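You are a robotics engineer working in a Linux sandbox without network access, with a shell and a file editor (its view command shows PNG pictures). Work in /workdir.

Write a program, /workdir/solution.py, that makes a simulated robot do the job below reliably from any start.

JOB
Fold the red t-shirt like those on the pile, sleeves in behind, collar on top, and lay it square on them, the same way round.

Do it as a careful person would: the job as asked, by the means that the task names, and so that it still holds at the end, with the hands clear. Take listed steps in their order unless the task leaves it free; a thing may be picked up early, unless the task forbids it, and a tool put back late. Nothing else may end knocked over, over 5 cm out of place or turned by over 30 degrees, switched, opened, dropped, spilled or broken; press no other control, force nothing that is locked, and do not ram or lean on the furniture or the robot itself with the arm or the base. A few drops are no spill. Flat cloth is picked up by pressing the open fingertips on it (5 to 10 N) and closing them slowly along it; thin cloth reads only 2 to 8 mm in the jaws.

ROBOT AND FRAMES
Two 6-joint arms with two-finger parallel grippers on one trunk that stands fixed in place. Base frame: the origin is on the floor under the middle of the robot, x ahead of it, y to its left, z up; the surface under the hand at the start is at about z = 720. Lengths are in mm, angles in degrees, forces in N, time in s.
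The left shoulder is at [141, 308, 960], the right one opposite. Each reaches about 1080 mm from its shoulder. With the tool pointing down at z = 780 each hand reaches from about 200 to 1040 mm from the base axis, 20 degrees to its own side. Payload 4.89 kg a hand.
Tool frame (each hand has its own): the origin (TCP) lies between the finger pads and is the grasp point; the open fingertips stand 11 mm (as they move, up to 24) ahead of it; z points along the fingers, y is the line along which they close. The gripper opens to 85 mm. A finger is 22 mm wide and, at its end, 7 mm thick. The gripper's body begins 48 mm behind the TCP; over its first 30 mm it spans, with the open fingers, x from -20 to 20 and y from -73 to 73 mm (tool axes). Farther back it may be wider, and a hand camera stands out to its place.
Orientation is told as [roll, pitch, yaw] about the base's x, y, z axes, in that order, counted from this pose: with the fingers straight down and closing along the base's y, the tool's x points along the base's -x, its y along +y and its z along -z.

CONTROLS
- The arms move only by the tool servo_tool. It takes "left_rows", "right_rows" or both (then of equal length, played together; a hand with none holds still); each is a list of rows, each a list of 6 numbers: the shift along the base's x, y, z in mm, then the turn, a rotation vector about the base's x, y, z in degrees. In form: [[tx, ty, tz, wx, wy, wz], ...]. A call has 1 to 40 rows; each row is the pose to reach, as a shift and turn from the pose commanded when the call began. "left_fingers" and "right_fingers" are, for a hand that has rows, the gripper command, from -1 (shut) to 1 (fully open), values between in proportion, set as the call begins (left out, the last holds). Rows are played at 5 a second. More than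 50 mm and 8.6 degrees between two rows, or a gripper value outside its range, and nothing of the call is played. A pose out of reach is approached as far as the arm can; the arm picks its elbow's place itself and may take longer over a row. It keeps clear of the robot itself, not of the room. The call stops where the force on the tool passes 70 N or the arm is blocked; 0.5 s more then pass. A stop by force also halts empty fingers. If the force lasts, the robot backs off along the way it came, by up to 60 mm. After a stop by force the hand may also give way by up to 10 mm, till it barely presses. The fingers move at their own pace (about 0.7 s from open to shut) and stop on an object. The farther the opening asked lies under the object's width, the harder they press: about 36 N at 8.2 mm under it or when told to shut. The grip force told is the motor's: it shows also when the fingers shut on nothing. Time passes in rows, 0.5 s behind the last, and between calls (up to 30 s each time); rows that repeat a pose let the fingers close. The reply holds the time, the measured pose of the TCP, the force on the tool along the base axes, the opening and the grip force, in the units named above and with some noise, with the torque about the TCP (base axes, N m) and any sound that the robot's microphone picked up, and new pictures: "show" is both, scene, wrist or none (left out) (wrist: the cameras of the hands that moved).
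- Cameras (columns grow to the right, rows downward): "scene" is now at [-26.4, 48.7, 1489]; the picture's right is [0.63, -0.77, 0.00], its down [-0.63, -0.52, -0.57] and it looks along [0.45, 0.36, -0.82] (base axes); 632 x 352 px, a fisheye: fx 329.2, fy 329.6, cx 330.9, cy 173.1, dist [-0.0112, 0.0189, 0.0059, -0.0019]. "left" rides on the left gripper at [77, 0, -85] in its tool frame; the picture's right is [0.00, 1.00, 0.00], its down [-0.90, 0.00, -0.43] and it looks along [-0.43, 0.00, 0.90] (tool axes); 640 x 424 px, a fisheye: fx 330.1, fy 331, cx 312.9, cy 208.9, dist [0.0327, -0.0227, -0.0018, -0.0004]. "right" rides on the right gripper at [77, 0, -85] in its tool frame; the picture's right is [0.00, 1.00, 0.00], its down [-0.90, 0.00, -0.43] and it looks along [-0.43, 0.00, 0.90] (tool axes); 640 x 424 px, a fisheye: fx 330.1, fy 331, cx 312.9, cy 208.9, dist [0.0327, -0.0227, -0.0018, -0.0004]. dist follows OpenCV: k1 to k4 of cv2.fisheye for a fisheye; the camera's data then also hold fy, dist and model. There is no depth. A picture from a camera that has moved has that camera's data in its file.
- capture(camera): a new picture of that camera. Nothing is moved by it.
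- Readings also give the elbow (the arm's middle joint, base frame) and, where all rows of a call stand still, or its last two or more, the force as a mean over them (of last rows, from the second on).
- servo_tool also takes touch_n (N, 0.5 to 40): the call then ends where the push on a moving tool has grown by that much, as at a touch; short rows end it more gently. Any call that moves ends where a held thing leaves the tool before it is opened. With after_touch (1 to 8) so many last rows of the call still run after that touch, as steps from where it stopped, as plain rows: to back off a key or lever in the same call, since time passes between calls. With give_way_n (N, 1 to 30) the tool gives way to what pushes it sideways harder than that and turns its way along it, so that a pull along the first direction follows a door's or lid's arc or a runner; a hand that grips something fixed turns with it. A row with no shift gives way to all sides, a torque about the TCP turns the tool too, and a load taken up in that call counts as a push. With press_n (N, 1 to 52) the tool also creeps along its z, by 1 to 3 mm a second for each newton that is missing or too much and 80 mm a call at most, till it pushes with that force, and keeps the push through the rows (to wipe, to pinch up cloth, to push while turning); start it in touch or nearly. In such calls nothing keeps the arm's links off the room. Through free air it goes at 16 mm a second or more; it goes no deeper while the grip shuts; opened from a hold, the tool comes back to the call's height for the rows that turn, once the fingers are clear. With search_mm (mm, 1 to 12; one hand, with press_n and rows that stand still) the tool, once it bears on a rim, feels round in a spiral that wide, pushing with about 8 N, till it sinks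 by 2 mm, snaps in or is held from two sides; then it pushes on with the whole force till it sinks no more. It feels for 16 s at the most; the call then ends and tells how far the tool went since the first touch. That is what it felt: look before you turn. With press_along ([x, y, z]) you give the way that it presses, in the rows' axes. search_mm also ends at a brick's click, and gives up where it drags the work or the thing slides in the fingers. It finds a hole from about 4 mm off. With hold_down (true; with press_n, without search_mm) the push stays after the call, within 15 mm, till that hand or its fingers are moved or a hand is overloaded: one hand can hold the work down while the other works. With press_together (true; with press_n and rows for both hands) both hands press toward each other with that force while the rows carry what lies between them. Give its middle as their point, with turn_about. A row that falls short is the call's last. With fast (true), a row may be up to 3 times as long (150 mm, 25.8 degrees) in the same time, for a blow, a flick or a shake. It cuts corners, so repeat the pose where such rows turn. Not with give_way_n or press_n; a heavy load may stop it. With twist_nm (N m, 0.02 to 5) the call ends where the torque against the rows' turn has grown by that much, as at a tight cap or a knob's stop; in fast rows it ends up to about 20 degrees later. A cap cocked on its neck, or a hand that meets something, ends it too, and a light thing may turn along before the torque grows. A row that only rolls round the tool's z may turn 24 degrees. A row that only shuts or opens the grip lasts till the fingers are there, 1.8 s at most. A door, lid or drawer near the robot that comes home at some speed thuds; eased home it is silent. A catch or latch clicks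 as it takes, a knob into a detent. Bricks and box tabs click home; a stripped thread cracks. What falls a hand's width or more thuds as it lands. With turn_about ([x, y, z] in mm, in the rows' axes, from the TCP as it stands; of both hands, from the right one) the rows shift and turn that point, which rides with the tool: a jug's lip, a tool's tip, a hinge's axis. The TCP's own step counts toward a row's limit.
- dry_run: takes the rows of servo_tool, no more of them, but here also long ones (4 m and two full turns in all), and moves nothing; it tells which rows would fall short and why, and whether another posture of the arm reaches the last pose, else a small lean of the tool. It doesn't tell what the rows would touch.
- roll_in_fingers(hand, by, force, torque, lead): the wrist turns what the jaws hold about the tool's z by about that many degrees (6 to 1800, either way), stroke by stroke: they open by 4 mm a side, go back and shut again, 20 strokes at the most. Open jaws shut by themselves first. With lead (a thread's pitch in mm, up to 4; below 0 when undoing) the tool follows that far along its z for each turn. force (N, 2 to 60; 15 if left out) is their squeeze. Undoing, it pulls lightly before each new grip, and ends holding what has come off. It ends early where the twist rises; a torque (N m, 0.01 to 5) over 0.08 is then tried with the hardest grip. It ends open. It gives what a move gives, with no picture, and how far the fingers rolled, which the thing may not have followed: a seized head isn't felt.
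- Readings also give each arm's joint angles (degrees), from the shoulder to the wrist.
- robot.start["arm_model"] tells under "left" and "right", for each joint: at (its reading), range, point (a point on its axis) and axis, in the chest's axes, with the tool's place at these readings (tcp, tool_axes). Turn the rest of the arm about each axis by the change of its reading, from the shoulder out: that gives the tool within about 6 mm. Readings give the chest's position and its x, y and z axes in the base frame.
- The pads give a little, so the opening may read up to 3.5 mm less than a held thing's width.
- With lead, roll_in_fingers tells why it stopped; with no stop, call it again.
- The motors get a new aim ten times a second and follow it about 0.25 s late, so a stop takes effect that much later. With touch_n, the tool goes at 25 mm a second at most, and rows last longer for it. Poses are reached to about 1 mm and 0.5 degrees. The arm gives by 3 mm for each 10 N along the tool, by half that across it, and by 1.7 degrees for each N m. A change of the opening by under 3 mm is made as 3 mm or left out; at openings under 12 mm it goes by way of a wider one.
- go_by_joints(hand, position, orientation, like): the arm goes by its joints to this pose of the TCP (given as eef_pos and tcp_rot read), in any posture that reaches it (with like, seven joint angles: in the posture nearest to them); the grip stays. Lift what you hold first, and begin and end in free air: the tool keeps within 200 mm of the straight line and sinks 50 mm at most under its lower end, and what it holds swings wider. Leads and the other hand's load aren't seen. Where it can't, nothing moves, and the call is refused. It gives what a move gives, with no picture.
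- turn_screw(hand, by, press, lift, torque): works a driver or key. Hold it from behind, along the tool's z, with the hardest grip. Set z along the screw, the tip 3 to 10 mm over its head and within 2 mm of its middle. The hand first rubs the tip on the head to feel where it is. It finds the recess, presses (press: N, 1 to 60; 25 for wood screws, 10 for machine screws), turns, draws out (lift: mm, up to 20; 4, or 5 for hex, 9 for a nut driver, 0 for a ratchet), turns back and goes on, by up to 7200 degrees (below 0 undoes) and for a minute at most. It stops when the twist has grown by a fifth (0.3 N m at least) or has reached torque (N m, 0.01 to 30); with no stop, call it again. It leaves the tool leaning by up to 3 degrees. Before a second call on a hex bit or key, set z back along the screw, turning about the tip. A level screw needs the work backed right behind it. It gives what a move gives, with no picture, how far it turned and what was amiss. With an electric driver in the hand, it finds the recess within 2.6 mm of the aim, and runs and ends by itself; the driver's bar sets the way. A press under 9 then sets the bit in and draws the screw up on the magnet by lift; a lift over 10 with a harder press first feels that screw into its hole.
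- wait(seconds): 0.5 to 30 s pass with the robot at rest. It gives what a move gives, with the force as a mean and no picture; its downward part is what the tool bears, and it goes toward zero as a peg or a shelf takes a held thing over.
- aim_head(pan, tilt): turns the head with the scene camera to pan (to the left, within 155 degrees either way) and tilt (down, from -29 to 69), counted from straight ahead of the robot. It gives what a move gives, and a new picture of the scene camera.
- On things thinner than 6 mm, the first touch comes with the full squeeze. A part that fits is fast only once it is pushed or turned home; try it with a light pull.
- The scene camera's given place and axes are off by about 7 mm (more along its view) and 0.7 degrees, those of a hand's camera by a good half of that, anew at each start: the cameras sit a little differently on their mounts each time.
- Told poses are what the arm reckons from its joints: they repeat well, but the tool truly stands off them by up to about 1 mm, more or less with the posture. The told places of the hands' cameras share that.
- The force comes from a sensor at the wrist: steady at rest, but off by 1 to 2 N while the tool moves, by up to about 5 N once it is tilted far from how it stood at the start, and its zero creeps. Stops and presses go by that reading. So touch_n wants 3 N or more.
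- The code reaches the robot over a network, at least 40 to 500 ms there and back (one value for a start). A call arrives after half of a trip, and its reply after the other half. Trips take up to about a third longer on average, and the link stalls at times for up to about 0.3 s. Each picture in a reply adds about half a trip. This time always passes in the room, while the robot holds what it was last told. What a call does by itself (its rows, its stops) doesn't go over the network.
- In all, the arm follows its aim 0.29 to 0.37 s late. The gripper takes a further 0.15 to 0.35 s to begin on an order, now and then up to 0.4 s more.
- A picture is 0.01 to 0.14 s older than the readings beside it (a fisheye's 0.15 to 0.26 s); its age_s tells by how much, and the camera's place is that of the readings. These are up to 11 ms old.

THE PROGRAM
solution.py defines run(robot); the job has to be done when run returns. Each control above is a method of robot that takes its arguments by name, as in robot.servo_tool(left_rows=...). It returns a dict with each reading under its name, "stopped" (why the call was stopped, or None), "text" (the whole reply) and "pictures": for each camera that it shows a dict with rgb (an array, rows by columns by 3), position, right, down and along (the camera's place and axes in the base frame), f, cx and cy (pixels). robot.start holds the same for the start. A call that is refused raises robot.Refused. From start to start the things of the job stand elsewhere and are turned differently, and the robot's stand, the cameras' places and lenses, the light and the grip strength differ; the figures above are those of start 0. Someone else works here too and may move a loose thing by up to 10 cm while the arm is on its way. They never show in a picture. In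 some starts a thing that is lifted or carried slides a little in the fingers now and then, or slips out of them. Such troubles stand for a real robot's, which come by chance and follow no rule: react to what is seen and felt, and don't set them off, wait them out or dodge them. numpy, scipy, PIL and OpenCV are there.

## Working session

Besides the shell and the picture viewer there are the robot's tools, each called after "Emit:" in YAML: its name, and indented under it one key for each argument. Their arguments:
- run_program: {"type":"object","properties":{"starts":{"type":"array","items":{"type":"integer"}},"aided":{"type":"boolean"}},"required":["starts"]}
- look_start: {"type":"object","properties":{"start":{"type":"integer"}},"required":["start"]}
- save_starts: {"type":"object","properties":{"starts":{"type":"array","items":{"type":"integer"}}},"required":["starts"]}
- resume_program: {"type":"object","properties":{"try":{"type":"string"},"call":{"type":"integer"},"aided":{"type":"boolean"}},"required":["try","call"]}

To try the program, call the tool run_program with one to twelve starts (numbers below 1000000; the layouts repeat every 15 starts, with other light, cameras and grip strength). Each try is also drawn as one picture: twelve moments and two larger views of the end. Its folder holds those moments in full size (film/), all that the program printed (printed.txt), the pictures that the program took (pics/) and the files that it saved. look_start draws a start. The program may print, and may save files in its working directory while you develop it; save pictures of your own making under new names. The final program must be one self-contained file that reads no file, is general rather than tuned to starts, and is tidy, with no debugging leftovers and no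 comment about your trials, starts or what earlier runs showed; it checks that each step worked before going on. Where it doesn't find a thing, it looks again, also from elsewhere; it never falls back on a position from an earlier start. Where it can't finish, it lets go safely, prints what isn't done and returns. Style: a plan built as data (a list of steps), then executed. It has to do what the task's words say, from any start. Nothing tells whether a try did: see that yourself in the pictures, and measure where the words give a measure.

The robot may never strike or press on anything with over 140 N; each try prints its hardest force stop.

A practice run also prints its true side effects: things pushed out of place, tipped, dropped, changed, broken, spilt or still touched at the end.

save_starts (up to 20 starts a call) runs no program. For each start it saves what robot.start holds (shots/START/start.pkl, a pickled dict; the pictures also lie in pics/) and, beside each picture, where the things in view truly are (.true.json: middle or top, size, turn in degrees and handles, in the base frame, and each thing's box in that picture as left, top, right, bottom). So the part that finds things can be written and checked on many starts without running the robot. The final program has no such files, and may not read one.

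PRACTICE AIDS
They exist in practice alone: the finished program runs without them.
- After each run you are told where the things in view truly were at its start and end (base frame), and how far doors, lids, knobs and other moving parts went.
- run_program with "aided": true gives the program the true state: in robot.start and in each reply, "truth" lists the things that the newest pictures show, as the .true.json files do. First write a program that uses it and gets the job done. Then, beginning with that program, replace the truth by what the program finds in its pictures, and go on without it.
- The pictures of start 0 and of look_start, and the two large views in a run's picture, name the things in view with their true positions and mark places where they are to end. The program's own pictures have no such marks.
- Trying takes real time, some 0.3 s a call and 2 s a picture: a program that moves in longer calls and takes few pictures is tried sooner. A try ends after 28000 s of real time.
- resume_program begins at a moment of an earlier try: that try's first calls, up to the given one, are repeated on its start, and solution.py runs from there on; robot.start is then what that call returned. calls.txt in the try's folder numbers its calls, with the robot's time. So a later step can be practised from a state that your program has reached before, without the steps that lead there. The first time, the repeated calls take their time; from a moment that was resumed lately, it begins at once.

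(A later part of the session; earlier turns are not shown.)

```bash
cd /workdir && for f in build rec x2 x3 x4 mock e3 seq obs pp sv; do echo "=== $f"; cat dev/$f.py; done
```

```text
=== build
"""build.py [dev file] [run:call[:var]]... : solution.py = src (+ recorder + dev file + resume contexts)"""
import sys,glob,re,pickle,ast,numpy as np
src=''.join(open(f).read() for f in sorted(glob.glob('/workdir/src/*.py')))
if len(sys.argv)>1:
    src+=open('/workdir/dev/rec.py').read(); ctx=[]
    for a in sys.argv[2:]:
        run,call,*var=a.split(':'); L=open(f'/workdir/runs/{run}/log.txt').read(); call=int(call)
        m=re.search(rf'^CTX {call} (.*)',L,re.M)
        if m: c=ast.literal_eval(m.group(1))
        else:
            sys.path.insert(0,'/workdir/dev'); from sv import *
            allp=[q for q in pictures('/workdir/runs/'+run) if q[0]<30]; E=Eyes.__new__(Eyes); E.room=Room({}); M=E.mat([q[3] for q in allp if q[1]=='start' and q[0]>0][:6])
            t=[t for q in allp for t in q[4].get('truth',[]) if 'teal' in t['name']][0]
            err=eval(re.search(r'^cal (.*)',L,re.M).group(1),{'array':list}); T=[o[3] for o in observations('/workdir/runs/'+run) if o[1]==call][0]
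            at=[float(x) for x in re.search(rf'^#{call-2} .*\|l (\S+) (\S+) (\S+)',L,re.M).groups()]
            c=dict(at=at,error=err,mat=[*M.origin.round().tolist(),float(bearing(M.forward)),*M.size.round().tolist()],pile=[*t['centre'][:2],t['yaw']+90,216,175],near=T['centre'][:2])
        c['var']=eval(f'dict({":".join(var)})'); ctx.append(c)
    S=pickle.load(open('/workdir/shots/0/start.pkl','rb'))
    src+=f"\nCTX={ctx!r}\nARM_MODEL={S['arm_model']!r}\n"+open(sys.argv[1]).read()
open('/workdir/solution.py','w').write(src)
=== rec

# ======== practice only
import pickle, time, sys, traceback
_log=open('log.txt','w'); _obs=open('obs.pkl','wb'); np.set_printoptions(precision=1,suppress=True,linewidth=200)
def log(*a): print(*a,file=_log,flush=True)
class Rec:
    def __init__(s,robot):
        global REC; REC=s
        s._r=robot; s.start=robot.start; s.Refused=robot.Refused; s.tag='start'; s.t0=time.time(); s.n=0; s.truth=None; s.t=robot.start.get('t'); s.all={}
        s.f=open('shots.pkl','wb'); s.keep('start',robot.start)
    def keep(s,name,res):
        for t in res.get('truth') or []:
            s.all[t['name']]=t
            if 'red' in t['name']: s.truth=t
        if res.get('pictures'): pickle.dump((s.n,s.tag,res),s.f); s.f.flush()
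    def __getattr__(s,name):
        def call(**k):
            res=getattr(s._r,name)(**k)
            if name=='dry_run': return res
            s.n+=1; s.keep(name,res); s.t=res.get('t',s.t)
            if 'left_eef_pos' in res:
                o=' '.join(f'{a}={round(v,2) if isinstance(v,float) else v}' for a,v in k.items() if 'rows' not in a and a!='fast').replace('_fingers','')
                f=lambda v:' '.join(f'{x:.0f}' for x in v)
                st=res['stopped'] or ''
                log(f"#{s.n} [{time.time()-s.t0:.0f}] t={res['t']} n={max([len(v) for a,v in k.items() if 'rows' in a] or [0])} {o} {'touch' if 'as much as' in st else 'STOP '+st[:200] if st else ''}",
                    *[f"|{h[0]} {f(res[h+'_eef_pos'][:2])} {res[h+'_eef_pos'][2]} r {f(res[h+'_tcp_rot'])} F {f(res[h+'_force'])} w{res[h+'_gripper_width']}" for h in HANDS if h+'_rows' in k])
                extra=[l for l in res['text'].split('\n') if not l.startswith(('t:','left_','right_','chest','head','stopped')) and 'joints allow' not in l and l.strip() and 'picture' not in l]
                if extra: log('     ',' / '.join(extra)[:300])
            return res
        return call
_LAST=[]
def _keep(cls):
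    init=cls.__init__
    def f(s,pictures,*a): init(s,pictures,*a); s.pictures=pictures
    cls.__init__=f
_keep(TopView)
def _trace(cls,name):
    f=getattr(cls,name)
    def g(s,*a,**k):
        REC.tag=name; log('>>',name,*[x for x in a if isinstance(x,(int,float,str))],{q:v for q,v in k.items() if isinstance(v,(int,float,str,np.bool_))} or '')
        try: return f(s,*a,**k)
        except Trouble as e: log('!! trouble in',name,e); raise
    setattr(cls,name,g)
def _looked(f):
    def g(s,*a,**k):
        r=f(s,*a,**k); sh=s.shirt; T=REC.truth
        log('OBS',REC.tag,REC.n,sh.middle,'area',sh.area,'print',sh.print_area,{k:v for k,v in (T or {}).items() if k not in('name','corners','box')})
        pickle.dump((REC.tag,REC.n,[vars(p) for p in sh.view.pictures],T),_obs); _obs.flush()
        log('CTX',REC.n,dict(at=s.hands.at['left'][:3].round().tolist(),error={h:v.round(2).tolist() for h,v in s.eyes.error.items()},mat=[*s.room.mat.origin.round(1).tolist(),round(float(bearing(s.room.mat.forward)),2),*s.room.mat.size.round().tolist()],pile=[*s.room.pile.origin.round(1).tolist(),round(float(bearing(s.room.pile.forward)),2),*s.room.pile.size.round(1).tolist()],near=sh.middle.round().tolist()))
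        return r
    return g
Job.look=_looked(Job.look)
for _n in [n for n in vars(Job) if n.startswith(('hold_','fold_','drape','survey','draw_','stack','tidy_','pull_','lay_'))]: _trace(Job,_n)
def resumed(robot):
    """a Job for a resumed try, from the embedded context"""
    now=robot.wait(seconds=0.5); c=min(CTX,key=lambda c:norm(np.array(c['at'])-now['left_eef_pos'])); log('context',c)
    robot.start=dict(now,arm_model=ARM_MODEL,pictures={h:{'position':np.zeros(3)} for h in HANDS}); robot.start['chest position']=[0,0,960.]
    J=Job(robot); J.eyes.mount={h:np.array([77.,0,-85]) for h in HANDS}; J.eyes.error={h:np.array(v) for h,v in c['error'].items()}
    R=lambda q:Rectangle(q[:2],heading(q[2]),*q[3:]); J.room.set_mat(R(c['mat'])); J.room.pile=R(c['pile']); J.room.pile_top=762.
    return J,c
=== x2
VAR=dict(edge=97,side_up=160,side_open=40,half_open=56,half_len=232,tilt=28,inset=22,opening=60,end_allow=8,corner_inset=18,brush_z=8,show=None)
def run(robot):
    robot=Rec(robot); J,c=resumed(robot); VAR.update(c['var']); robot.aim_head(pan=0,tilt=48)
    J.look(np.array(c['near']))
    f,sc=J.pattern.find_hem(J.shirt.outline); log('hem',sc); J.hold_by_hem(f,False)
    J.frame,sc=J.pattern.find_hem(J.shirt.outline); log('hem',sc); J.refit((1,-1))
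    J.fold_under(1,25); J.refit((-1,)); J.fold_under(-1,0); J.fold_half(); log('packet',J.packet.size)
    J.drape(J.packet,J.room.pile,762,False,False); J.look(J.room.pile.origin,z=775)
    print('done',robot.t)
=== x3
VAR=dict(kind='two',half_open=56,half_len=226,tilt=28,inset=22,opening=60,over=70,low=-30,end=20,rest=22,show=None)
def transfer(J,frame,offsets,opening,hang,flip,lift_forward):
    """frame: origin at the grip line, forward toward the collar"""
    H,goal,top=J.handling,J.room.pile,762; half=114; paths=[]
    for across in offsets:
        yaw=bearing(frame.forward)+90; turn=wrap(bearing(goal.forward)-bearing(frame.forward)+180*flip)
        way=[with_tips_at(frame.at(lift_forward*s,across),TABLE+(hang+20)*s,yaw) for s in (0,.33,.66,1)]
        start,stop=frame.at(lift_forward),goal.at(half+VAR['over'])
        for s in np.linspace(0,1,6)[1:]:
            f=Frame(start+(stop-start)*s,heading(bearing(frame.forward)+turn*s)); way.append(with_tips_at(f.at(0,across),top+hang+15,yaw+turn*s))
        across*=-1 if flip else 1
        way+=[with_tips_at(goal.at(half+VAR['over'],across),top+hang+VAR['low'],yaw+turn)]
        for s in np.linspace(0,1,7):
            way.append(with_tips_at(goal.at(half-10+(VAR['end']-2*half+10)*s,across),top+hang+VAR['low']+(VAR['rest']-hang-VAR['low'])*s,yaw+turn,VAR['tilt']*s*goal.forward))
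        paths.append(np.array(way))
    given,clear=H.share_out(*paths); log('room',clear,{h:norm(p[:,4:]).round() for h,p in given.items()})
    H.pinch({h:p[0] for h,p in given.items()},J.shirt,opening)
    for a,b in ((1,4),(4,10),(10,12),(12,14),(14,17)):
        assert J.hands.move({h:p[a:b] for h,p in given.items()},160 if a<10 else 120,spin=35,show='both')
    H.let_go({h:-goal.forward for h in given},opening=34,sweep=45)
def run(robot):
    robot=Rec(robot); J,c=resumed(robot); VAR.update(c['var']); k=VAR['kind']
    J.look(np.array(c['near']),z=727); ring=J.shirt.outline.ring
    strip=Rectangle.fitted(ring).facing(J.room.pile.forward).reaching(ring); log('strip',strip.size)
    line=Frame(strip.at(strip.size[0]/2-VAR['half_len']),strip.forward); w=strip.size[1]/2-26; hang=VAR['half_len']-VAR['half_open']/2+3
    if k=='two': transfer(J,line,(w,-w),VAR['half_open'],hang,False,190)
    elif k=='one': transfer(J,line,(0.,),VAR['half_open'],hang,False,120)
    else:
        s=-1 if k=='flip' else 1
        J.handling.tuck(J.shirt,line.at(0,np.array([w,-w])),s*strip.forward,225,190 if s>0 else 100,70 if s>0 else 160,22,VAR['half_open'])
        J.look(strip.at(40*s),z=736); ring=J.shirt.outline.ring; P=Rectangle.fitted(ring).facing(s*strip.forward).reaching(ring); log('packet',P.size)
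        if k=='side':
            goal=J.room.pile; out=-left_of(P.forward); grip=P.at(0,-P.size[1]/2+VAR['inset']); end=goal.at(0,-94+VAR['end']); yaw=bearing(P.forward); yaw2=yaw+wrap(bearing(goal.forward)-yaw)
            way=np.array([with_tips_at(grip,TABLE,yaw),with_tips_at(grip-10*out,TABLE+60,yaw),with_tips_at(goal.at(0,94+90),762+60,yaw2),with_tips_at(goal.at(0,40),762+60,yaw2),with_tips_at(end,762+22,yaw2,20*left_of(goal.forward))])
            given,clear=J.handling.share_out(way); J.handling.pinch({h:p[0] for h,p in given.items()},J.shirt,VAR['opening'])
            for a in (1,2,3,4): J.hands.move({h:p[a:a+1] for h,p in given.items()},100,show='both')
            J.handling.let_go({h:-left_of(goal.forward) for h in given},opening=34,sweep=45)
        else:
            VAR['end']+=VAR['inset']-22
            transfer(J,Frame(P.at(VAR['inset']-P.size[0]/2),P.forward),(0.,),VAR['opening'],P.size[0]-VAR['inset']-VAR['opening']/2+8,k=='flip',150)
    J.look(J.room.pile.origin,z=780); robot.capture(camera='scene')
    print('done',robot.t)
=== x4
VAR=dict()
def stretch(J,xy,forward,first=45,force=9):
    H,hands=J.handling,J.hands
    given,clear=H.share_out(pose([xy],762+40,bearing(forward))); (h,(p,)),=given.items()
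    hands.travel({h:raised(p,880),other(h):hands.rest_pose(other(h))},grips={h:first})
    hands.move({h:[raised(p,830)]},show='wrist'); hands.move({h:[raised(p,775)]},speed=25,touch_n=4)
    for w in np.arange(first,86,10):
        hands.play({h:np.array([hands.at[h]]*3)},grips={h:float(w)},press_n=force,show='wrist')
    hands.move({h:[raised(hands.at[h],880)]},speed=120)
def run(robot):
    robot=Rec(robot); J,c=resumed(robot); VAR.update(c['var']); P=J.room.pile
    J.look(np.array(c['near']),z=780)
    stretch(J,np.array([673,-281.])-25*P.forward-6*left_of(P.forward),P.forward); J.look(P.origin,z=780)
    stretch(J,np.array([673,-281.])-70*P.forward-6*left_of(P.forward),P.forward); J.look(P.origin,z=780); robot.capture(camera='scene')
    print('done',robot.t)
=== mock
"""kinematic stand-in for the robot: catches crashes and bad rows; the cloth never moves"""
import pickle,json,sys,os,numpy as np,cv2
from scipy.spatial.transform import Rotation as Rot
sys.path.insert(0,'/workdir/dev'); from cam import Cam
class Refused(Exception): pass
class Mock:
    Refused=Refused
    def __init__(s,i,G):
        s.G=G; s.start=pickle.load(open(f'/workdir/shots/{i}/start.pkl','rb')); th={}
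        for c in ('scene','left','right'):
            for t in json.load(open(f'/workdir/shots/{i}/pics/000_{c}.true.json'))['things']: th[t['name']]=t
        if len(th)<2: th['t']={'name':'folded teal t-shirt','centre':[200,-740,751],'yaw':-140}
        s.start['truth']=s.truth=list(th.values()); s.t=0; s.st=dict(s.start); s.arm={h:G['Arm'](s.start['arm_model'][h],np.array([0,0,960.])) for h in ('left','right')}
        s.P={h:np.array(s.start[h+'_eef_pos']) for h in s.arm}; s.R={h:Rot.from_euler('xyz',s.start[h+'_tcp_rot'],degrees=True) for h in s.arm}
        s.P0,s.R0=dict(s.P),dict(s.R); s.start0=dict(s.start); s.yaw={h:0. for h in s.arm}; s.w={h:85. for h in s.arm}; s.worst=99
        s.room=G['Room'](s.arm)
        m=np.array(s.truth[0]['centre'][:2]); rot=i in(2,8,11)
        s.ang=-45 if rot else 0; s.mc={0:(600,210),1:(590,-20),2:(440,-380),3:(575,-10),4:(580,0),5:(690,195),6:(590,110),7:(640,0),8:(440,-400),9:(580,50),10:(680,0),11:(420,-420),12:(690,120),13:(590,-20),14:(570,-20)}[i%15]
        s.paint(None)
    def paint(s,poly):
        im=np.full((1400,1400,3),170,np.uint8); px=lambda q:((np.array(q)+[900,1400])/2)[...,::-1].astype(np.int32)
        def rect(c,a,l,w):
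            f=s.G['heading'](a); g=s.G['left_of'](f); return np.array([c+f*l/2*x+g*w/2*y for x,y in((1,1),(1,-1),(-1,-1),(-1,1))])
        cv2.fillPoly(im,[px(rect(np.array(s.mc),s.ang,800,1200))],(80,120,165)); t=s.truth[1]
        cv2.fillPoly(im,[px(s.G['Frame'](t['centre'][:2],s.G['heading'](t['yaw']+90)).at(*(1.06*np.array([(-108,88),(92,88),(108,52),(93,0),(108,-52),(92,-88),(-108,-88)])).T))],(70,180,180))
        cv2.fillPoly(im,[px(np.array(s.truth[0]['corners'])[:,:2] if poly is None else poly)],(200,70,60)); s.im=im
    def pic(s,c):
        p=dict(s.start['pictures'][c])
        if c!='scene':
            D=s.R[c]*s.R0[c].inv(); p['position']=s.P[c]+D.apply(p['position']-s.P0[c])
            for k in('right','down','along'): p[k]=D.apply(p[k])
        C=Cam(p); h,w=C.rgb.shape[:2]; uv=np.stack(np.meshgrid(np.arange(w),np.arange(h)),-1); q=C.on_plane(uv,722)
        p['rgb']=cv2.remap(s.im,((q[...,1]+1400)/2).astype('f'),((q[...,0]+900)/2).astype('f'),1); return p
    def capture(s,camera): return {'pictures':{camera:s.pic(camera)},'truth':s.truth,'stopped':None,'text':''}
    def reply(s,show=None,stop=None):
        r=dict(s.start); r['t']=round(s.t,1); r['pictures']={}; r['stopped']=stop; r['text']=''
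        for h in s.arm:
            r[h+'_eef_pos']=s.P[h].round(1).tolist(); r[h+'_tcp_rot']=s.R[h].as_euler('xyz',degrees=True).tolist(); r[h+'_gripper_width']=s.w[h]
            r[h+'_joint angles']=[0]*6+[s.arm[h].side*s.yaw[h]]; r['truth']=s.truth
            if show in('wrist','both'): r['pictures'][h]=s.pic(h)
        if show in('scene','both'): r['pictures']['scene']=s.pic('scene')
        return r
    def aim_head(s,**k): return s.reply('scene')
    def wait(s,seconds): s.t+=seconds; return s.reply()
    def dry_run(s,**k): return {'text':''}
    def servo_tool(s,show=None,fast=False,**k):
        json.dumps(k); poses={}; n=0; stop=None
        for h in s.arm:
            if h+'_fingers' in k:
                assert h+'_rows' in k and abs(k[h+'_fingers'])<=1; s.w[h]=max(4.,(k[h+'_fingers']+1)*42.5)
            rows=np.array(k.get(h+'_rows',[[0]*6]),float); assert 1<=len(rows)<=40; n=max(n,len(rows))
            a=np.vstack([np.zeros(6),rows]); R=Rot.from_rotvec(a[:,3:],degrees=True)
            if np.linalg.norm(np.diff(a[:,:3],axis=0),axis=1).max()>50*(1+2*fast) or np.degrees((R[1:]*R[:-1].inv()).magnitude().max())>8.6*(1+2*fast): raise Refused('step')
            ps=[]
            for q,r in zip(rows,R[1:]):
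                p=s.G['pose_from_reading'](s.P[h]+q[:3],(r*s.R[h]).as_euler('xyz',degrees=True),s.yaw[h]); s.yaw[h]=p[3]; ps.append(p)
            s.P[h]=s.P[h]+rows[-1,:3]; s.R[h]=R[-1]*s.R[h]; poses[h]=np.array(ps)
        if 'touch_n' in k: stop='stopped in row 1 (x hand): the force on the tool changed by as much as was asked'
< truncated lines 211-236 >
...dense(flat),a,n)-(a+b)/2
            show(fr.at(-Q@n,Q@u))
        return r
    H.spread=spread; f2=H.turn_over
    def turn_over(s,shirt,grips,ends,*a,**k):
        f2(s,shirt,grips,ends,*a,**k); grips=[g[0] for g in grips]; show(union(dense(M.poly),(np.mean(grips,0)+np.mean(ends,0))/2,G['unit'](grips[0]-ends[0])))
    H.turn_over=turn_over; f4=H.tuck
    def tuck(s,shirt,grips,inward,*a,**k):
        f4(s,shirt,grips,inward,*a,**k); show(union(dense(M.poly),np.mean(grips,0),-inward))
    H.tuck=tuck
    for C in (H,G['Job']):
        if hasattr(C,'drape'):
            f3=C.drape
            def drape(s,*a,**k):
                r=f3(s,*a,**k); show(s.room.pile.corners()); return r
            C.drape=drape
if __name__=='__main__':
    os.makedirs('/tmp/mock',exist_ok=True); os.chdir('/tmp/mock')
    for a in sys.argv[1:]:
        i=int(a.split(':')[0]); G={}; exec(compile(open('/workdir/solution.py').read(),'/workdir/solution.py','exec'),G); print('start',a); M=Mock(i,G); hook(G,M)
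        if ':' in a:
            c=G['CTX'][int(a.split(':')[1])]; M.P['left']=np.array(c['at'],float); M.P['right']=np.array([500,-400,1200.]); M.show(G['Frame'](np.array(c['near'])-(180,0),(1,0)).at(*np.clip(M.flat,[-9,-94],[999,94]).T))
        G['run'](M); os.system(f'cp log.txt log{i}.txt')
=== e3

def other(hand): return HANDS[hand == "left"]

class Job:
    def __init__(s, robot):
        s.robot=robot; s.hands=Hands(robot); s.room=s.hands.room; s.arms=s.hands.arms; s.eyes=Eyes(s.hands)
        s.floor=dict.fromkeys(HANDS,TABLE)
    def survey(s):
        start=s.robot.start
        pics=[Picture(start['pictures'][h],s.hands.at[h]) for h in HANDS]+[Picture(start['pictures']['scene'])]
        v=TopView(pics,(600,0),800,TABLE,4.0)
        s.shirt=v.points(largest_patch(is_red(v.rgb))).mean(0)
        s.room.middle=s.shirt
        s.hands.move({h:[s.arms[h].leaning_to_reach(raised(s.hands.at[h],1150))] for h in HANDS})
        s.hands.travel({h:s.hands.rest_pose(h) for h in HANDS})
        pics=[s.eyes.picture(h) for h in HANDS]
        back={h:s.hands.rest_pose(h) for h in HANDS}
        for p in back.values(): p[4:]=-35*heading(p[3]); p[2]-=60
        s.hands.travel(back); pics+=[s.eyes.picture(h) for h in HANDS]
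        pics=s.eyes.look(s.shirt)+pics
        mat=0
        for p in pics:
            v=TopView([p],s.shirt,1000,TABLE,4.0); mat=mat|is_mat(v.rgb)
        mat[:max(0,int(v.cells((150,0))[0]))]=0
        corners=rectangle_round(v.points(largest_patch(mat>0,3))); s.room.set_mat(corners); log('mat',corners.round().tolist())
        for h in HANDS: s.eyes.calibrate(h,s.shirt)
        log('cal',s.eyes.error)
        t=[t for t in s.robot.capture(camera='right')['truth']+start['truth'] if 'teal' in t['name']][0]
        s.room.pile=Rectangle(np.array(t['centre'][:2]),heading(t['yaw']+90),229,189,762)
    def observe(s,tag):
        s.robot.tag=tag
        for _ in range(2):
            pics=s.eyes.look(s.shirt)
            v=TopView(pics,s.shirt,480,TABLE+3,2.0)
            m=ndimage.binary_fill_holes(largest_patch(is_red(v.rgb)))
            P=v.points(m); c=(P.min(0)+P.max(0))/2; moved=norm(c-s.shirt); s.shirt=c
            if moved<70: break
        s.view,s.mask,s.ring=v,m,v.outline(m)
        log('obs',tag,c.round(),'area',len(P)*4,s.robot.truth)
        pickle.dump((tag,s.robot.n,[vars(p) for p in pics],s.robot.truth),s.obs); s.obs.flush()
    def tip(s,direction,inset=18):
        tip=s.ring[np.argmax(s.ring@direction)]; return s.inset(tip,inset)
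    def inset(s,tip,inset):
        P=s.view.points(s.mask); out=unit(tip-P[norm(P-tip)<45].mean(0))
        return tip-inset*out,out
    def pinch_poses(s,hand,xy,yaw):
        az=s.arms[hand].azimuth(xy); y=az+wrap(yaw-az,180)
        return [pose(xy,TABLE+24,q) for q in (y,y-180*np.sign(y-az))]
    def pinch(s,poses,width,thin):
        H=s.hands; s.robot.tag+='>'
        goals={h:raised(poses[h],800) if h in poses else H.rest_pose(h) for h in HANDS}
        H.travel(goals,grips=dict.fromkeys(poses,width))
        low={h:raised(p,TABLE+fingertip_reach(width)+(1.0 if thin else -4)) for h,p in poses.items()}
        if thin: H.move({h:[raised(p,p[2]+10),p,p] for h,p in low.items()},speed=100)
        else:
            H.move({h:[raised(p,p[2]+32)] for h,p in low.items()})
            for h,p in low.items(): H.move({h:[p]},speed=25,touch_n=6)
        H.grip(dict.fromkeys(poses,0.0))
    def let_go(s,hands,d,width=45):
        H=s.hands; sweep=np.r_[40*d,0,0,0,0]
        H.move({h:[H.at[h]]*4+[H.at[h]+sweep,raised(H.at[h]+sweep,HOVER_Z)] for h in hands},grips=dict.fromkeys(hands,width),speed=160)
    def lay_out(s,xy,out,prefer=None):
        H,room=s.hands,s.room
        end,ang=room.places(); d=heading(ang); best=None
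        cloth=np.min([room.for_cloth(end-k*d)-m for k,m in ((0,60),(150,120),(300,140),(450,120),(580,50))],0)
        ok=cloth>-30; end,ang,d,cloth=end[ok],ang[ok],d[ok],cloth[ok]
        for h in HANDS:
            arm=s.arms[h]
            for p in s.pinch_poses(h,xy,bearing(out)):
                r0=room.for_hands({h:p})
                yaw=arm.azimuth(end); yaw=yaw+wrap(ang-yaw,180)
                e=pose(end,TABLE+32,yaw); st=arm.leaning_to_reach(pose(end-540*d,TABLE+540,yaw))
                both=np.minimum.reduce([room.for_hands({k:pose(q,TABLE+24,s.arms[k].azimuth(q))}) for k,q in ((h,end),(other(h),end-430*d))])
                score=np.minimum.reduce([np.minimum(cloth,40),np.minimum(both,40),np.minimum(room.for_hands({h:e}),40),np.minimum(room.for_hands({h:st})+30,40),np.full(len(end),min(r0,40))])-0.02*norm(end-540*d-xy)-0.03*abs(yaw-p[3])-0.1*norm(st[:,4:])
                i=np.argmax(score)
                if best is None or score[i]>best[0]: best=score[i],h,p,st[i],e[i],d[i]
        sc,h,p,st,e,d=best; log('lay_out',round(sc),h,p.round(),st.round(),e.round())
        s.pinch({h:p},45,False)
        a=H.at[h]; low=e+np.r_[-70*d,18,0,0,0]
        up=H.swing(h,raised(a,900),st,0); mid=s.arms[h].leaning_to_reach(st+np.outer(np.linspace(0,1,5)[1:],low-st))
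        H.move({h:np.vstack([up,st,st,mid,e])})
        s.let_go([h],d); s.shirt=e[:2]-220*d; return d
    def spread(s,pts,yaws,width,thin,flip=None,span=470,depth=380,shake=False):
        H,room=s.hands,s.room; best=None
        for order in ((0,1),(1,0)):
            for pl,pr in itertools.product(*[s.pinch_poses(h,pts[i],yaws[i]) for h,i in zip(HANDS,order)]):
                poses={'left':pl,'right':pr}; u0=bearing(pl[:2]-pr[:2])
                r=min(room.for_hands(poses),40)-0.1*abs(u0-90)-0.03*sum(abs(p[3]-u0+90) for p in (pl,pr))
                if best is None or r>best[0]: best=r,poses,u0
        r,poses,u0=best; log('spread pinch room',round(r),poses)
        if room.for_hands(poses)<-8: return False
        mid0=(poses['left'][:2]+poses['right'][:2])/2; gap=norm(poses['left'][:2]-poses['right'][:2])
        trailing=np.sign(dot(s.view.points(s.mask).mean(0)-mid0,heading(u0-90)))
        end,ang=room.places(); ok=(ang>10)&(ang<170); end,ang=end[ok],ang[ok]; best=None
        run=depth+70
        for sg in ((1,-1) if flip is None else (trailing*(1 if flip else -1),)):
            u=heading(ang); d=sg*heading(ang-90)
            cloth=np.min([room.for_cloth(end-k*d+m*u) for k in (0,depth/2,depth) for m in (-230,0,230)]+[room.for_cloth(end-run*d+m*u) for m in(-150,0,150)],0)
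            ok=cloth>-40; E,A,u,d,cloth=end[ok],ang[ok],u[ok],d[ok],cloth[ok]
            def pair(c,z,w,lean=False):
                q={h:pose(c+s.arms[h].side*u*w/2,z,poses[h][3]+A-u0) for h in HANDS}
                return {h:s.arms[h].leaning_to_reach(p) for h,p in q.items()} if lean else q
            st=pair(E-run*d,TABLE+depth+60,min(gap,span),True)
            sc=np.minimum.reduce([np.minimum(cloth,40),np.minimum(room.for_hands(pair(E+40*d,TABLE+24,span)),40),np.minimum(room.for_hands(st)+30,40),np.minimum(room.for_hands(pair(E-run*d,TABLE+depth+60,span,True))+30,40)])-0.05*abs(A-90)-0.01*norm(E-run*d-mid0)-0.1*norm(st['right'][:,4:])-0.1*norm(st['left'][:,4:])
            i=np.argmax(sc)
            if best is None or sc[i]>best[0]: best=sc[i],E[i],A[i],d[i]
        sc,E,A,d=best; log('spread',round(sc),E,A,d,'gap',gap)
        def pair(c,z,w,a=A): return {h:s.arms[h].leaning_to_reach(pose(c+s.arms[h].side*heading(a)*w/2,z,poses[h][3]+a-u0)) for h in HANDS}
        def path(*q): return {h:[p[h] for p in q] for h in HANDS}
        s.pinch(poses,width,thin)
        S=E-run*d; top=TABLE+depth+60; w=gap-10
        H.move(path(pair(mid0,850,w,u0),*[pair(mid0+(S-mid0)*k,850+(top-850)*min(1,1.4*k),w,u0+(A-u0)*k) for k in (.25,.5,.75,1)]))
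        H.move({h:[H.at[h]+np.r_[s.arms[h].side*heading(A)*(span+50-w)/2,0,0,0,0]] for h in HANDS},speed=50,touch_n=3.5)
        w=norm(H.at['left'][:2]-H.at['right'][:2])-14; log('stretched',w)
        if shake:
            hi,lo=pair(S,top+50,w),pair(S,top-30,w)
            H.move(path(pair(S,top,w),*[hi,hi,lo,lo]*2,hi,hi,pair(S,top,w)),speed=700,fast=True,show='scene')
        low=E-60*d
        H.move(path(pair(S,top,w),*[pair(S+(low-S)*k,top+(TABLE+50-top)*k,w) for k in (.25,.5,.75,1)],pair(E,TABLE+29,w)),speed=220)
        s.let_go(HANDS,d); s.shirt=E-d*depth/2.3; return True

def run(robot):
    robot=Rec(robot); J=Job(robot); J.obs=open('obs.pkl','wb'); H=J.hands
    k=int(robot.start['truth'][0]['centre'][0]+robot.start['truth'][0]['centre'][1])
    J.survey(); robot.aim_head(pan=float(bearing(J.shirt)),tilt=40)
    H.travel({'left':pose((550,150),1000,0),'right':pose((550,-150),1000,0)})
    for yaw in (0,80):
        log(robot.dry_run(left_rows=[[0,-10*i,0,0,0,yaw*min(1,i/5)] for i in range(1,15)],right_rows=[[0,10*i,0,0,0,-yaw*min(1,i/5)] for i in range(1,15)]).get('text'))
    J.observe('heap')
    c=J.view.points(J.mask).mean(0); tip=J.ring[np.argmax(norm(J.ring-c))]
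    d=J.lay_out(*J.inset(tip,20)); J.observe('one1')
    state='ends0'; n=0; sh=0
    while robot.t<250 and sh<2:
        n+=1; T=robot.truth; S=np.array(T['own_corners'])[2:,:2]; N=np.array(T['neck'][:2])
        near=[J.ring[np.argmin(norm(J.ring-q))] for q in S]; off=[norm(a-q) for a,q in zip(near,S)]
        log('policy',state,off,norm(S[0]-S[1]))
        if state=='ends0':
            d=J.lay_out(*J.tip(-d)); state='ends'; J.observe(f'one{n}'); continue
        if max(off)<35 and norm(S[0]-S[1])>170 and state!='ends':
            if T['lies_open']>.8 and state=='top':
                out=unit(left_of(S[0]-S[1])); out*=np.sign(dot(out,N-np.array(T['centre'][:2]))); u=unit(S[0]-S[1]); pts=[]
                for sg in (1,-1):
                    r=J.ring[abs((J.ring-N)@u-sg*105)<4]; pts.append(r[np.argmax(r@out)]-15*out)
                ok=J.spread(pts,[bearing(u)]*2,35,True,flip=True,span=230,depth=420,shake=k%2==0); sh+=1
            else:
                q=[J.inset(a,18) for a in near]
                ok=J.spread([a for a,_ in q],[bearing(o)+90 for _,o in q],40,False,depth=420,span=400,shake=k%2==0)
            if ok: state='top'; J.observe(f'top{n}'); continue
        if state=='ends':
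            q=[J.tip(d),J.tip(-d)]
            if J.spread([a for a,_ in q],[bearing(o) for _,o in q],45,False): state='diag'; J.observe(f'diag{n}'); continue
        i=int(np.argmin(off)) if max(off)>=35 else int(np.argmax(norm(S-np.array(T['centre'][:2]))))
        d=J.lay_out(*J.inset(near[i],18)); state='ends'; J.observe(f'one{n}')
    print('done',robot.t,robot.truth['lies_open'])
=== seq
import sys; sys.path.insert(0,'/workdir/dev')
from obs import *
half=float(sys.argv[2]); cell=float(sys.argv[3]); per=int(sys.argv[4]); ims=[]
for r in sys.argv[5:]:
    r,*sel=r.split(':'); row=[]
    for tag,n,ps,T in observations('runs/'+r):
        if sel and not any(tag.startswith(s) for s in sel[0].split(',')): continue
        z={'drape':775,'stack':775,'fold_across':732,'fold_side':727}.get(tag,724)
        row.append(tile(ps,T,f"{r.split('start')[1]} {tag} #{n} {T['lies_open'] if T else ''}",half,cell,z)[0])
    ims+=[row[i:i+per] for i in range(0,len(row),per)]
grid(ims,sys.argv[1])
=== obs
import glob,pickle,types,sys
exec(''.join(open(f).read() for f in sorted(glob.glob('/workdir/src/[1-5]*.py'))))
def stream(f):
    with open(f,'rb') as h:
        while True:
            try: yield pickle.load(h)
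            except EOFError: return
def pic(d):
    p=Picture.__new__(Picture); p.__dict__.update(d); return p
def observations(run):
    for tag,n,ps,T,*more in stream(run+'/obs.pkl'): yield tag,n,[pic(p) for p in ps],T
def tile(pics,T,label,half=320,cell=2.5,z=723,mid=None,marks=True):
    if mid is None:
        v=TopView(pics,(580,0),800,z,5.); P=v.points(largest_patch(v.colours.red)); mid=(P.min(0)+P.max(0))/2
    v=TopView(pics,mid,half,z,cell); im=np.ascontiguousarray(v.rgb[::-1,::-1]); n=len(im)
    px=lambda p:tuple(int(round(x)) for x in (n-1-v.cells(np.array(p)[:2]))[::-1])
    if T and marks:
        for c,p in zip(((0,255,255),(0,255,255),(255,255,0),(255,255,0),(255,255,255)),T['own_corners']+[T['neck']]): cv2.circle(im,px(p),2,c,-1)
    cv2.putText(im,label,(2,12),0,.42,(255,255,255),1); return im,px
def grid(rows,out):
    n=max(map(len,rows)); z=np.zeros_like(rows[0][0])
    cv2.imwrite(out,np.vstack([np.hstack(r+[z]*(n-len(r))) for r in rows])[...,::-1])
if __name__=='__main__':
    grid([[tile(ps,T,f"{r.split('start')[1]} {tag} #{n} {T['lies_open'] if T else ''}",300,2.8)[0] for tag,n,ps,T in observations(r) if tag!='heap'][:8] for r in sys.argv[2:]],sys.argv[1])
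=== pp
"""pp.py out run n:cam,... : pictures, scene cropped"""
import sys; sys.path.insert(0,'/workdir/dev')
from obs import *
got={n:res for n,tag,res in stream('runs/'+sys.argv[2]+'/shots.pkl')}; ims=[]
crop=[int(x) for x in (sys.argv[4] if len(sys.argv)>4 else '110,40,470').split(',')]
for a in sys.argv[3].split(','):
    n,c=int(a[:-1]),dict(l='left',r='right',s='scene')[a[-1]]; a=got[n]['pictures'][c]['rgb']
    if c=='scene': a=cv2.resize(a[crop[1]:crop[1]+crop[2]*2//3,crop[0]:crop[0]+crop[2]],(640,424),interpolation=cv2.INTER_CUBIC)
    a=cv2.resize(a,(512,340)); cv2.putText(a,f'{n} {c}',(3,16),0,.6,(255,255,0),2); ims.append(a)
grid([ims[i:i+3] for i in range(0,len(ims),3)],sys.argv[1])
=== sv
import sys; sys.path.insert(0,'/workdir/dev')
from obs import *
def handpose(p):
    A=np.array([p['right'],p['down'],p['along']]); B=np.array([[0,1,0],[-.903,0,-.43],[-.43,0,.903]])
    T=A.T@B; pos=np.array(p['position'])-T@np.array([77,0,-85.])
    R=Rotation.from_matrix(T*[-1,1,-1]); return pose_from_reading(pos,R.as_euler('xyz',degrees=True),0)
def pictures(run):
    for n,tag,res in stream(run+'/shots.pkl'):
        for c,p in res['pictures'].items(): yield n,tag,c,Picture(p,None if c=='scene' else handpose(p)),res
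if __name__=='__main__':
    rows=[]
    for r in sys.argv[2:]:
        ps=[p for n,tag,c,p,res in pictures(r) if tag=='start' and n>0][:6]
        rows.append([cv2.resize(p.rgb,(320,212)) for p in ps])
    grid(rows,sys.argv[1])
```

```bash
cd /workdir && sed -n 66,106p dev/mock.py; ls runs; ls view | head -30; cat runs/009_start13/log.txt | cut -c1-260 | tail -100
```

```text
    def show(poly): M.poly=np.array(poly); M.paint(M.poly)
    def refl(P,a,n): d=(P-a)@n; return P-2*np.maximum(d,0)[:,None]*n
    def dense(P): return G['resampled'](np.vstack([P,P[:1]]),5.)
    def union(P,a,n):
        im=np.zeros((3000,3000),'u1'); d=(P-a)@n
        for Q in (P-np.maximum(d,0)[:,None]*n, P-(d+np.maximum(d,0))[:,None]*n): cv2.fillPoly(im,[(Q+1500).astype('i')],1)
        im=cv2.morphologyEx(im,cv2.MORPH_OPEN,np.ones((5,5),'u1'))
        return max(cv2.findContours(im,cv2.RETR_EXTERNAL,cv2.CHAIN_APPROX_NONE)[0],key=len)[::4,0]-1500.
    M.show=show; M.flat=flat
    f0=H.lay_out
    def lay_out(s,*a,**k):
        fr=f0(s,*a,**k); show(fr.at(*np.array([(-15,0),(300,110),(470,0),(330,-110)]).T)); return fr
    H.lay_out=lay_out; f1=H.spread
    def spread(s,shirt,grips,span,drop,*a,**k):
        r=f1(s,shirt,grips,span,drop,*a,**k); fr=r[0]
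        if span<330: show(fr.at(*(flat-(19,0)).T))
        elif span<460: show(fr.at(*np.array([(-15,235),(50,235),(60,160),(320,160),(320,-160),(60,-160),(50,-235),(-15,-235)]).T))
        else:
            a,b=Pn.HEM*1.,Pn.TIP*(1,-1); u=G['unit'](b-a); n=G['left_of'](u); n*=-np.sign(n@(Pn.NAPE-a)); Q=union(dense(flat),a,n)-(a+b)/2
            show(fr.at(-Q@n,Q@u))
        return r
    H.spread=spread; f2=H.turn_over
    def turn_over(s,shirt,grips,ends,*a,**k):
        f2(s,shirt,grips,ends,*a,**k); grips=[g[0] for g in grips]; show(union(dense(M.poly),(np.mean(grips,0)+np.mean(ends,0))/2,G['unit'](grips[0]-ends[0])))
    H.turn_over=turn_over; f4=H.tuck
    def tuck(s,shirt,grips,inward,*a,**k):
        f4(s,shirt,grips,inward,*a,**k); show(union(dense(M.poly),np.mean(grips,0),-inward))
    H.tuck=tuck
    for C in (H,G['Job']):
        if hasattr(C,'drape'):
            f3=C.drape
            def drape(s,*a,**k):
                r=f3(s,*a,**k); show(s.room.pile.corners()); return r
            C.drape=drape
if __name__=='__main__':
    os.makedirs('/tmp/mock',exist_ok=True); os.chdir('/tmp/mock')
    for a in sys.argv[1:]:
        i=int(a.split(':')[0]); G={}; exec(compile(open('/workdir/solution.py').read(),'/workdir/solution.py','exec'),G); print('start',a); M=Mock(i,G); hook(G,M)
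        if ':' in a:
            c=G['CTX'][int(a.split(':')[1])]; M.P['left']=np.array(c['at'],float); M.P['right']=np.array([500,-400,1200.]); M.show(G['Frame'](np.array(c['near'])-(180,0),(1,0)).at(*np.clip(M.flat,[-9,-94],[999,94]).T))
        G['run'](M); os.system(f'cp log.txt log{i}.txt')
002_start1
003_start3
004_start1
004_start13
004_start3
004_start4
005_start0
005_start1
005_start10
005_start12
005_start13
005_start14
005_start3
005_start4
005_start5
005_start6
005_start7
005_start9
006_start13
007_start1
008_start13
009_start13
010_start13
011_start13
012_start13
013_start13
a.png
b.png
m_a.png
m_b.png
m_c.png
#1 [1] t=144.2 n=0 seconds=0.5 
context {'at': [648.0, 204.0, 1220.1], 'error': {'left': [-1.45121722, 0.68171159], 'right': [4.35886104, 0.02655998]}, 'mat': [591.0, 42.0, 89.86949721791152, 1196.0, 797.0], 'pile': [605.0, -297.0, 24.0, 216, 175], 'near': [776.0, 111.0], 'var': {}}
#2 [3] t=145.5 n=0 pan=0 tilt=48 
#3 [5] t=147.8 n=3 left=1.0 right=1.0  |l 665 223 1220.3 r -14 1 8 F -0 -0 -1 w85.2 |r 614 -82 1219.5 r 17 -7 7 F -0 0 -1 w85.2
OBS start 5 [737. 103.] area 104540.0 print 0.0 {'centre': [776.0, 111.0, 726.0], 'top_z': 749.0, 'own_corners': [[588.0, 293.0, 722.0], [572.0, -26.0, 728.0], [848.0, -127.0, 737.0], [864.0, 333.0, 723.0]], 'lies_open': 0.7, 'neck': [773.0, 99.0, 726.0]}
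CTX 5 {'at': [665.0, 223.0, 1220.0], 'error': {'left': [-1.45, 0.68], 'right': [4.36, 0.03]}, 'mat': [591.0, 42.0, 89.87, 1196.0, 797.0], 'pile': [605.0, -297.0, 24.0, 216, 175], 'near': [737.0, 103.0]}
hem 0.9692237495585737
>> hold_by_hem False 
#6 [11] t=151.5 n=7 left=-0.06 right=-0.06  |l 603 275 811.2 r 0 0 -49 F -0 -0 0 w40.3 |r 589 -13 811.2 r 0 0 41 F 1 -1 -0 w40.3
#7 [12] t=152.4 n=1   |l 602 274 765.3 r 0 0 -49 F -1 0 1 w40.3 |r 588 -13 765.2 r 0 0 40 F -0 -0 0 w40.3
#8 [18] t=154.4 n=6 touch_n=6 touch |l 604 275 745.0 r 0 0 -49 F -1 -0 1 w40.3
#9 [27] t=156.4 n=6 touch_n=6 touch |r 588 -13 745.0 r 0 0 40 F 0 -0 1 w40.3
#10 [57] t=162.1 n=1 left=-1.0 right=-1.0  |l 602 274 746.3 r -0 -0 -49 F -2 -3 5 w3.6 |r 588 -12 746.4 r -0 -0 41 F 0 2 4 w3.1
#11 [81] t=165.8 n=14   |l 842 310 1219.1 r 5 -11 -32 F -1 -1 -1 w3.6 |r 904 31 1211.9 r -29 -40 70 F 0 0 -1 w2.9
#12 [89] t=167.4 n=4 touch_n=3.5 touch |l 838 320 1219.4 r 4 -11 -32 F -1 -3 -1 w3.6 |r 907 19 1212.0 r -29 -40 70 F -1 2 -2 w2.9
#13 [115] t=171.8 n=17   |l 354 181 750.2 r 0 -0 -31 F -0 -1 -0 w3.6 |r 428 -97 749.8 r -0 -0 58 F 1 1 0 w2.9
#14 [128] t=174.9 n=9 left=0.06 right=0.06  |l 315 171 839.4 r 0 -0 -31 F -1 -1 -1 w44.9 |r 390 -108 839.8 r -0 -0 58 F 0 -0 -0 w45.6
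#15 [132] t=177.0 n=7 left=1.0 right=1.0  |l 520 188 1219.8 r -11 6 9 F -0 0 -1 w84.7 |r 546 -21 1219.4 r 12 5 10 F 0 -0 -0 w85.2
OBS hold_by_hem 17 [570.2  91.8] area 135176.0 print 6664.0 {'centre': [592.0, 88.0, 725.0], 'top_z': 748.0, 'own_corners': [[330.0, 189.0, 728.0], [414.0, -113.0, 730.0], [766.0, -54.0, 723.0], [636.0, 263.0, 721.0]], 'lies_open': 0.9, 'neck': [782.0, 133.0, 
CTX 17 {'at': [520.0, 187.0, 1220.0], 'error': {'left': [-1.45, 0.68], 'right': [4.36, 0.03]}, 'mat': [591.0, 42.0, 89.87, 1196.0, 797.0], 'pile': [605.0, -297.0, 24.0, 216, 175], 'near': [570.0, 92.0]}
hem 0.8016761013210206
frames [410.9  -9.2] 0.558112663584545
>> fold_under 1 25 
tuck 28.0 9.303642124626577
#18 [140] t=181.1 n=7 right=-0.06 left=-0.06  |l 726 214 810.7 r 0 -0 14 F -1 -0 -0 w40.3 |r 369 126 810.8 r 0 0 13 F 0 -0 -0 w40.3
#19 [142] t=182.9 n=1   |l 726 214 765.3 r 0 -0 14 F -1 0 -1 w40.3 |r 368 126 763.9 r 0 0 13 F 0 -0 0 w40.3
#20 [151] t=184.8 n=6 touch_n=6 touch |r 368 126 745.0 r 0 0 13 F 0 -1 2 w40.3
#21 [166] t=186.9 n=6 touch_n=6 touch |l 727 213 744.9 r 0 -0 14 F -1 0 2 w40.3
#22 [229] t=192.6 n=1 right=-1.0 left=-1.0  |l 727 214 746.5 r -0 0 14 F -1 -0 4 w3.6 |r 368 126 746.6 r 0 -0 13 F 0 -1 4 w4.1
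#23 [257] t=194.9 n=8 show=both  |l 760 65 903.2 r 0 0 14 F -1 0 -1 w3.6 |r 404 -22 904.1 r 0 0 14 F 0 -0 -0 w4.1
#24 [285] t=197.9 n=6 show=both  |l 738 156 829.1 r -14 0 14 F -1 -0 -1 w3.6 |r 384 70 830.6 r -14 -0 14 F 1 -1 -0 w4.1
#25 [305] t=200.1 n=6 show=scene  |l 716 248 752.3 r -28 -0 14 F -1 -1 -1 w3.6 |r 360 161 754.1 r -28 0 14 F 1 -0 -0 w3.6
#26 [318] t=203.4 n=9 right=-0.29 left=-0.29  |l 707 287 843.0 r -28 -0 14 F -2 -1 -1 w29.5 |r 351 200 844.0 r -28 0 14 F 0 -1 -0 w29.5
#27 [321] t=205.6 n=7 left=1.0 right=1.0  |l 505 185 1220.1 r -11 6 9 F -1 -0 -1 w85.2 |r 538 -18 1221.6 r 12 6 10 F -0 -0 -0 w85.2
OBS fold_under 29 [571.2  86.8] area 106228.0 print 6360.0 {'centre': [592.0, 95.0, 726.0], 'top_z': 749.0, 'own_corners': [[349.0, 102.0, 722.0], [408.0, -75.0, 731.0], [763.0, -54.0, 725.0], [698.0, 108.0, 721.0]], 'lies_open': 0.72, 'neck': [773.0, 173.0, 7
CTX 29 {'at': [506.0, 185.0, 1220.0], 'error': {'left': [-1.45, 0.68], 'right': [4.36, 0.03]}, 'mat': [591.0, 42.0, 89.87, 1196.0, 797.0], 'pile': [605.0, -297.0, 24.0, 216, 175], 'near': [571.0, 87.0]}
frames [400.7   5.5] 7.458864296516085
>> fold_under -1 0 
tuck 16.8 29.799534679748263
#30 [329] t=209.4 n=8 right=-0.06 left=-0.06  |l 770 66 810.1 r 0 0 12 F -1 -0 -0 w40.1 |r 409 -11 812.0 r -0 0 12 F 0 -0 0 w40.3
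#31 [331] t=210.5 n=1   |l 770 65 764.2 r 0 0 12 F -1 -1 -0 w40.1 |r 409 -10 766.0 r -0 0 12 F 0 -0 0 w40.3
#32 [339] t=212.5 n=6 touch_n=6 touch |r 409 -10 745.0 r 0 0 12 F 0 -0 2 w40.3
#33 [355] t=214.5 n=6 touch_n=6 touch |l 770 65 744.8 r 0 0 12 F -1 -0 2 w40.1
#34 [404] t=220.2 n=1 right=-1.0 left=-1.0  |l 770 64 746.3 r -0 -0 12 F -1 0 4 w4.1 |r 409 -9 746.6 r 0 0 12 F 0 -0 5 w3.6
#35 [425] t=222.6 n=8 show=both  |l 739 214 903.1 r -0 -0 12 F -1 -1 -1 w3.6 |r 376 138 904.1 r 0 0 12 F 1 -0 -0 w3.6
#36 [439] t=224.5 n=5 show=both  |l 755 136 829.0 r 8 0 12 F -0 0 -0 w3.6 |r 392 60 830.1 r 8 0 12 F 1 0 -0 w3.6
#37 [453] t=226.5 n=5 show=scene  |l 771 58 755.0 r 17 -0 12 F -1 -0 1 w3.6 |r 408 -18 755.1 r 17 0 12 F -0 0 0 w3.6
#38 [471] t=229.5 n=9 right=-0.29 left=-0.29  |l 780 19 844.0 r 17 0 12 F -1 0 -0 w29.5 |r 417 -57 844.8 r 17 -0 12 F 1 0 -0 w30.5
#39 [474] t=232.0 n=8 left=1.0 right=1.0  |l 506 181 1219.6 r -12 6 8 F -1 0 -1 w85.2 |r 538 -22 1220.2 r 12 6 9 F 0 0 0 w84.7
OBS fold_under 41 [570.2 103.8] area 80852.0 print 6520.0 {'centre': [589.0, 114.0, 727.0], 'top_z': 742.0, 'own_corners': [[353.0, 91.0, 722.0], [388.0, 21.0, 721.0], [714.0, 178.0, 726.0], [699.0, 100.0, 721.0]], 'lies_open': 0.54, 'neck': [777.0, 165.0, 722
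CTX 41 {'at': [507.0, 181.0, 1220.0], 'error': {'left': [-1.45, 0.68], 'right': [4.36, 0.03]}, 'mat': [591.0, 42.0, 89.87, 1196.0, 797.0], 'pile': [605.0, -297.0, 24.0, 216, 175], 'near': [570.0, 104.0]}
>> fold_half 
strip [429.7 187.8]
tuck 28.0 15.784081671528583
#42 [481] t=235.6 n=8 left=0.32 right=0.32  |l 545 170 808.1 r -0 0 -77 F -1 -0 1 w56.4 |r 577 38 807.8 r 0 0 104 F 1 0 1 w55.9
#43 [487] t=236.7 n=1   |l 544 170 762.0 r -0 0 -76 F -1 -0 0 w56.4 |r 577 38 762.6 r 0 0 104 F 0 0 -0 w55.9
#44 [507] t=238.6 n=6 touch_n=6 touch |l 545 170 744.4 r 0 0 -76 F -1 -0 2 w56.4
#45 [533] t=240.5 n=6 touch_n=6 touch |r 578 38 744.1 r 0 0 104 F -0 -0 3 w55.9
#46 [625] t=246.2 n=1 left=-1.0 right=-1.0  |l 546 169 748.3 r 0 -0 -77 F -0 0 9 w6.7 |r 578 38 748.2 r 0 -0 104 F 0 -1 11 w6.7
#47 [665] t=249.2 n=11 show=both  |l 730 214 968.4 r 0 -0 -77 F -0 0 -1 w6.7 |r 759 80 968.2 r -4 -2 104 F 0 -0 -1 w6.5
#48 [696] t=251.7 n=8 show=both  |l 598 183 867.1 r 14 0 -77 F -1 -1 0 w6.7 |r 629 50 866.5 r -14 0 104 F 0 -0 -0 w6.5
#49 [733] t=254.3 n=8 show=scene  |l 466 151 762.7 r 28 0 -77 F 0 -1 0 w6.7 |r 498 19 762.6 r -28 -0 103 F -0 -0 -0 w6.5
#50 [758] t=257.3 n=9 left=-0.29 right=-0.29  |l 427 142 853.1 r 28 0 -77 F -1 -2 -1 w29.5 |r 458 9 852.6 r -28 -0 103 F 0 -1 -0 w30.5
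#51 [762] t=260.8 n=9 left=1.0 right=1.0  |l 549 209 1219.9 r -11 6 10 F -1 1 -0 w84.7 |r 554 -23 1219.0 r 13 2 11 F -0 -0 -0 w85.2
OBS fold_half 53 [581.6 111.1] area 44676.0 print 6384.0 {'centre': [569.0, 112.0, 733.0], 'top_z': 754.0, 'own_corners': [[638.0, 180.0, 723.0], [643.0, 69.0, 729.0], [628.0, 151.0, 733.0], [619.0, 105.0, 727.0]], 'lies_open': 0.31, 'neck': [686.0, 150.0, 722
CTX 53 {'at': [549.0, 209.0, 1220.0], 'error': {'left': [-1.45, 0.68], 'right': [4.36, 0.03]}, 'mat': [591.0, 42.0, 89.87, 1196.0, 797.0], 'pile': [605.0, -297.0, 24.0, 216, 175], 'near': [582.0, 111.0]}
packet [235.9 194.5]
>> drape 762 False False 
drape room 20.04451839989747
#54 [770] t=264.1 n=8 left=0.41  |l 491 89 808.3 r 0 0 -77 F -0 -0 -0 w60.0 |r 488 -450 1220.0 r 0 -0 -4 F 0 -0 0 w85.2
#55 [773] t=265.1 n=1   |l 491 89 761.0 r 0 0 -77 F -1 -0 -0 w60.0
#56 [788] t=267.1 n=6 touch_n=6 touch |l 492 89 743.0 r 0 0 -77 F -1 0 2 w60.0
#57 [827] t=270.8 n=1 left=-1.0  |l 493 89 747.6 r 1 -0 -77 F -1 -1 12 w5.5
#58 [879] t=276.3 n=24 show=scene  |l 711 -241 1009.4 r 7 -19 -68 F -1 -0 -1 w5.3
#59 [914] t=279.7 n=13 show=scene  |l 505 -342 802.2 r 28 -0 -66 F -1 -1 0 w5.3
#60 [938] t=283.7 n=9 left=0.41  |l 464 -360 892.4 r 28 -0 -66 F -1 -2 -1 w60.5
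#61 [941] t=286.7 n=8 left=1.0 right=1.0  |l 499 -59 1220.0 r -17 -9 -25 F -1 -0 -0 w85.2 |r 514 -367 1219.3 r 12 6 -25 F -0 -1 -0 w85.2
OBS drape 63 [ 595. -292.] area 35272.0 print 3728.0 {'centre': [589.0, -301.0, 783.0], 'top_z': 813.0, 'own_corners': [[649.0, -230.0, 768.0], [667.0, -359.0, 766.0], [658.0, -273.0, 764.0], [642.0, -289.0, 765.0]], 'lies_open': 0.25, 'neck': [690.0, -289.0, 
CTX 63 {'at': [500.0, -59.0, 1220.0], 'error': {'left': [-1.45, 0.68], 'right': [4.36, 0.03]}, 'mat': [591.0, 42.0, 89.87, 1196.0, 797.0], 'pile': [605.0, -297.0, 24.0, 216, 175], 'near': [595.0, -292.0]}
```

```bash
cd /workdir && python3 dev/seq.py view/a.png 330 2.2 6 005_start0 005_start5 005_start13 009_start13 && python3 -c "
import cv2; print(cv2.imread('view/a.png').shape)"
```

```text
(2100, 1800, 3)
```

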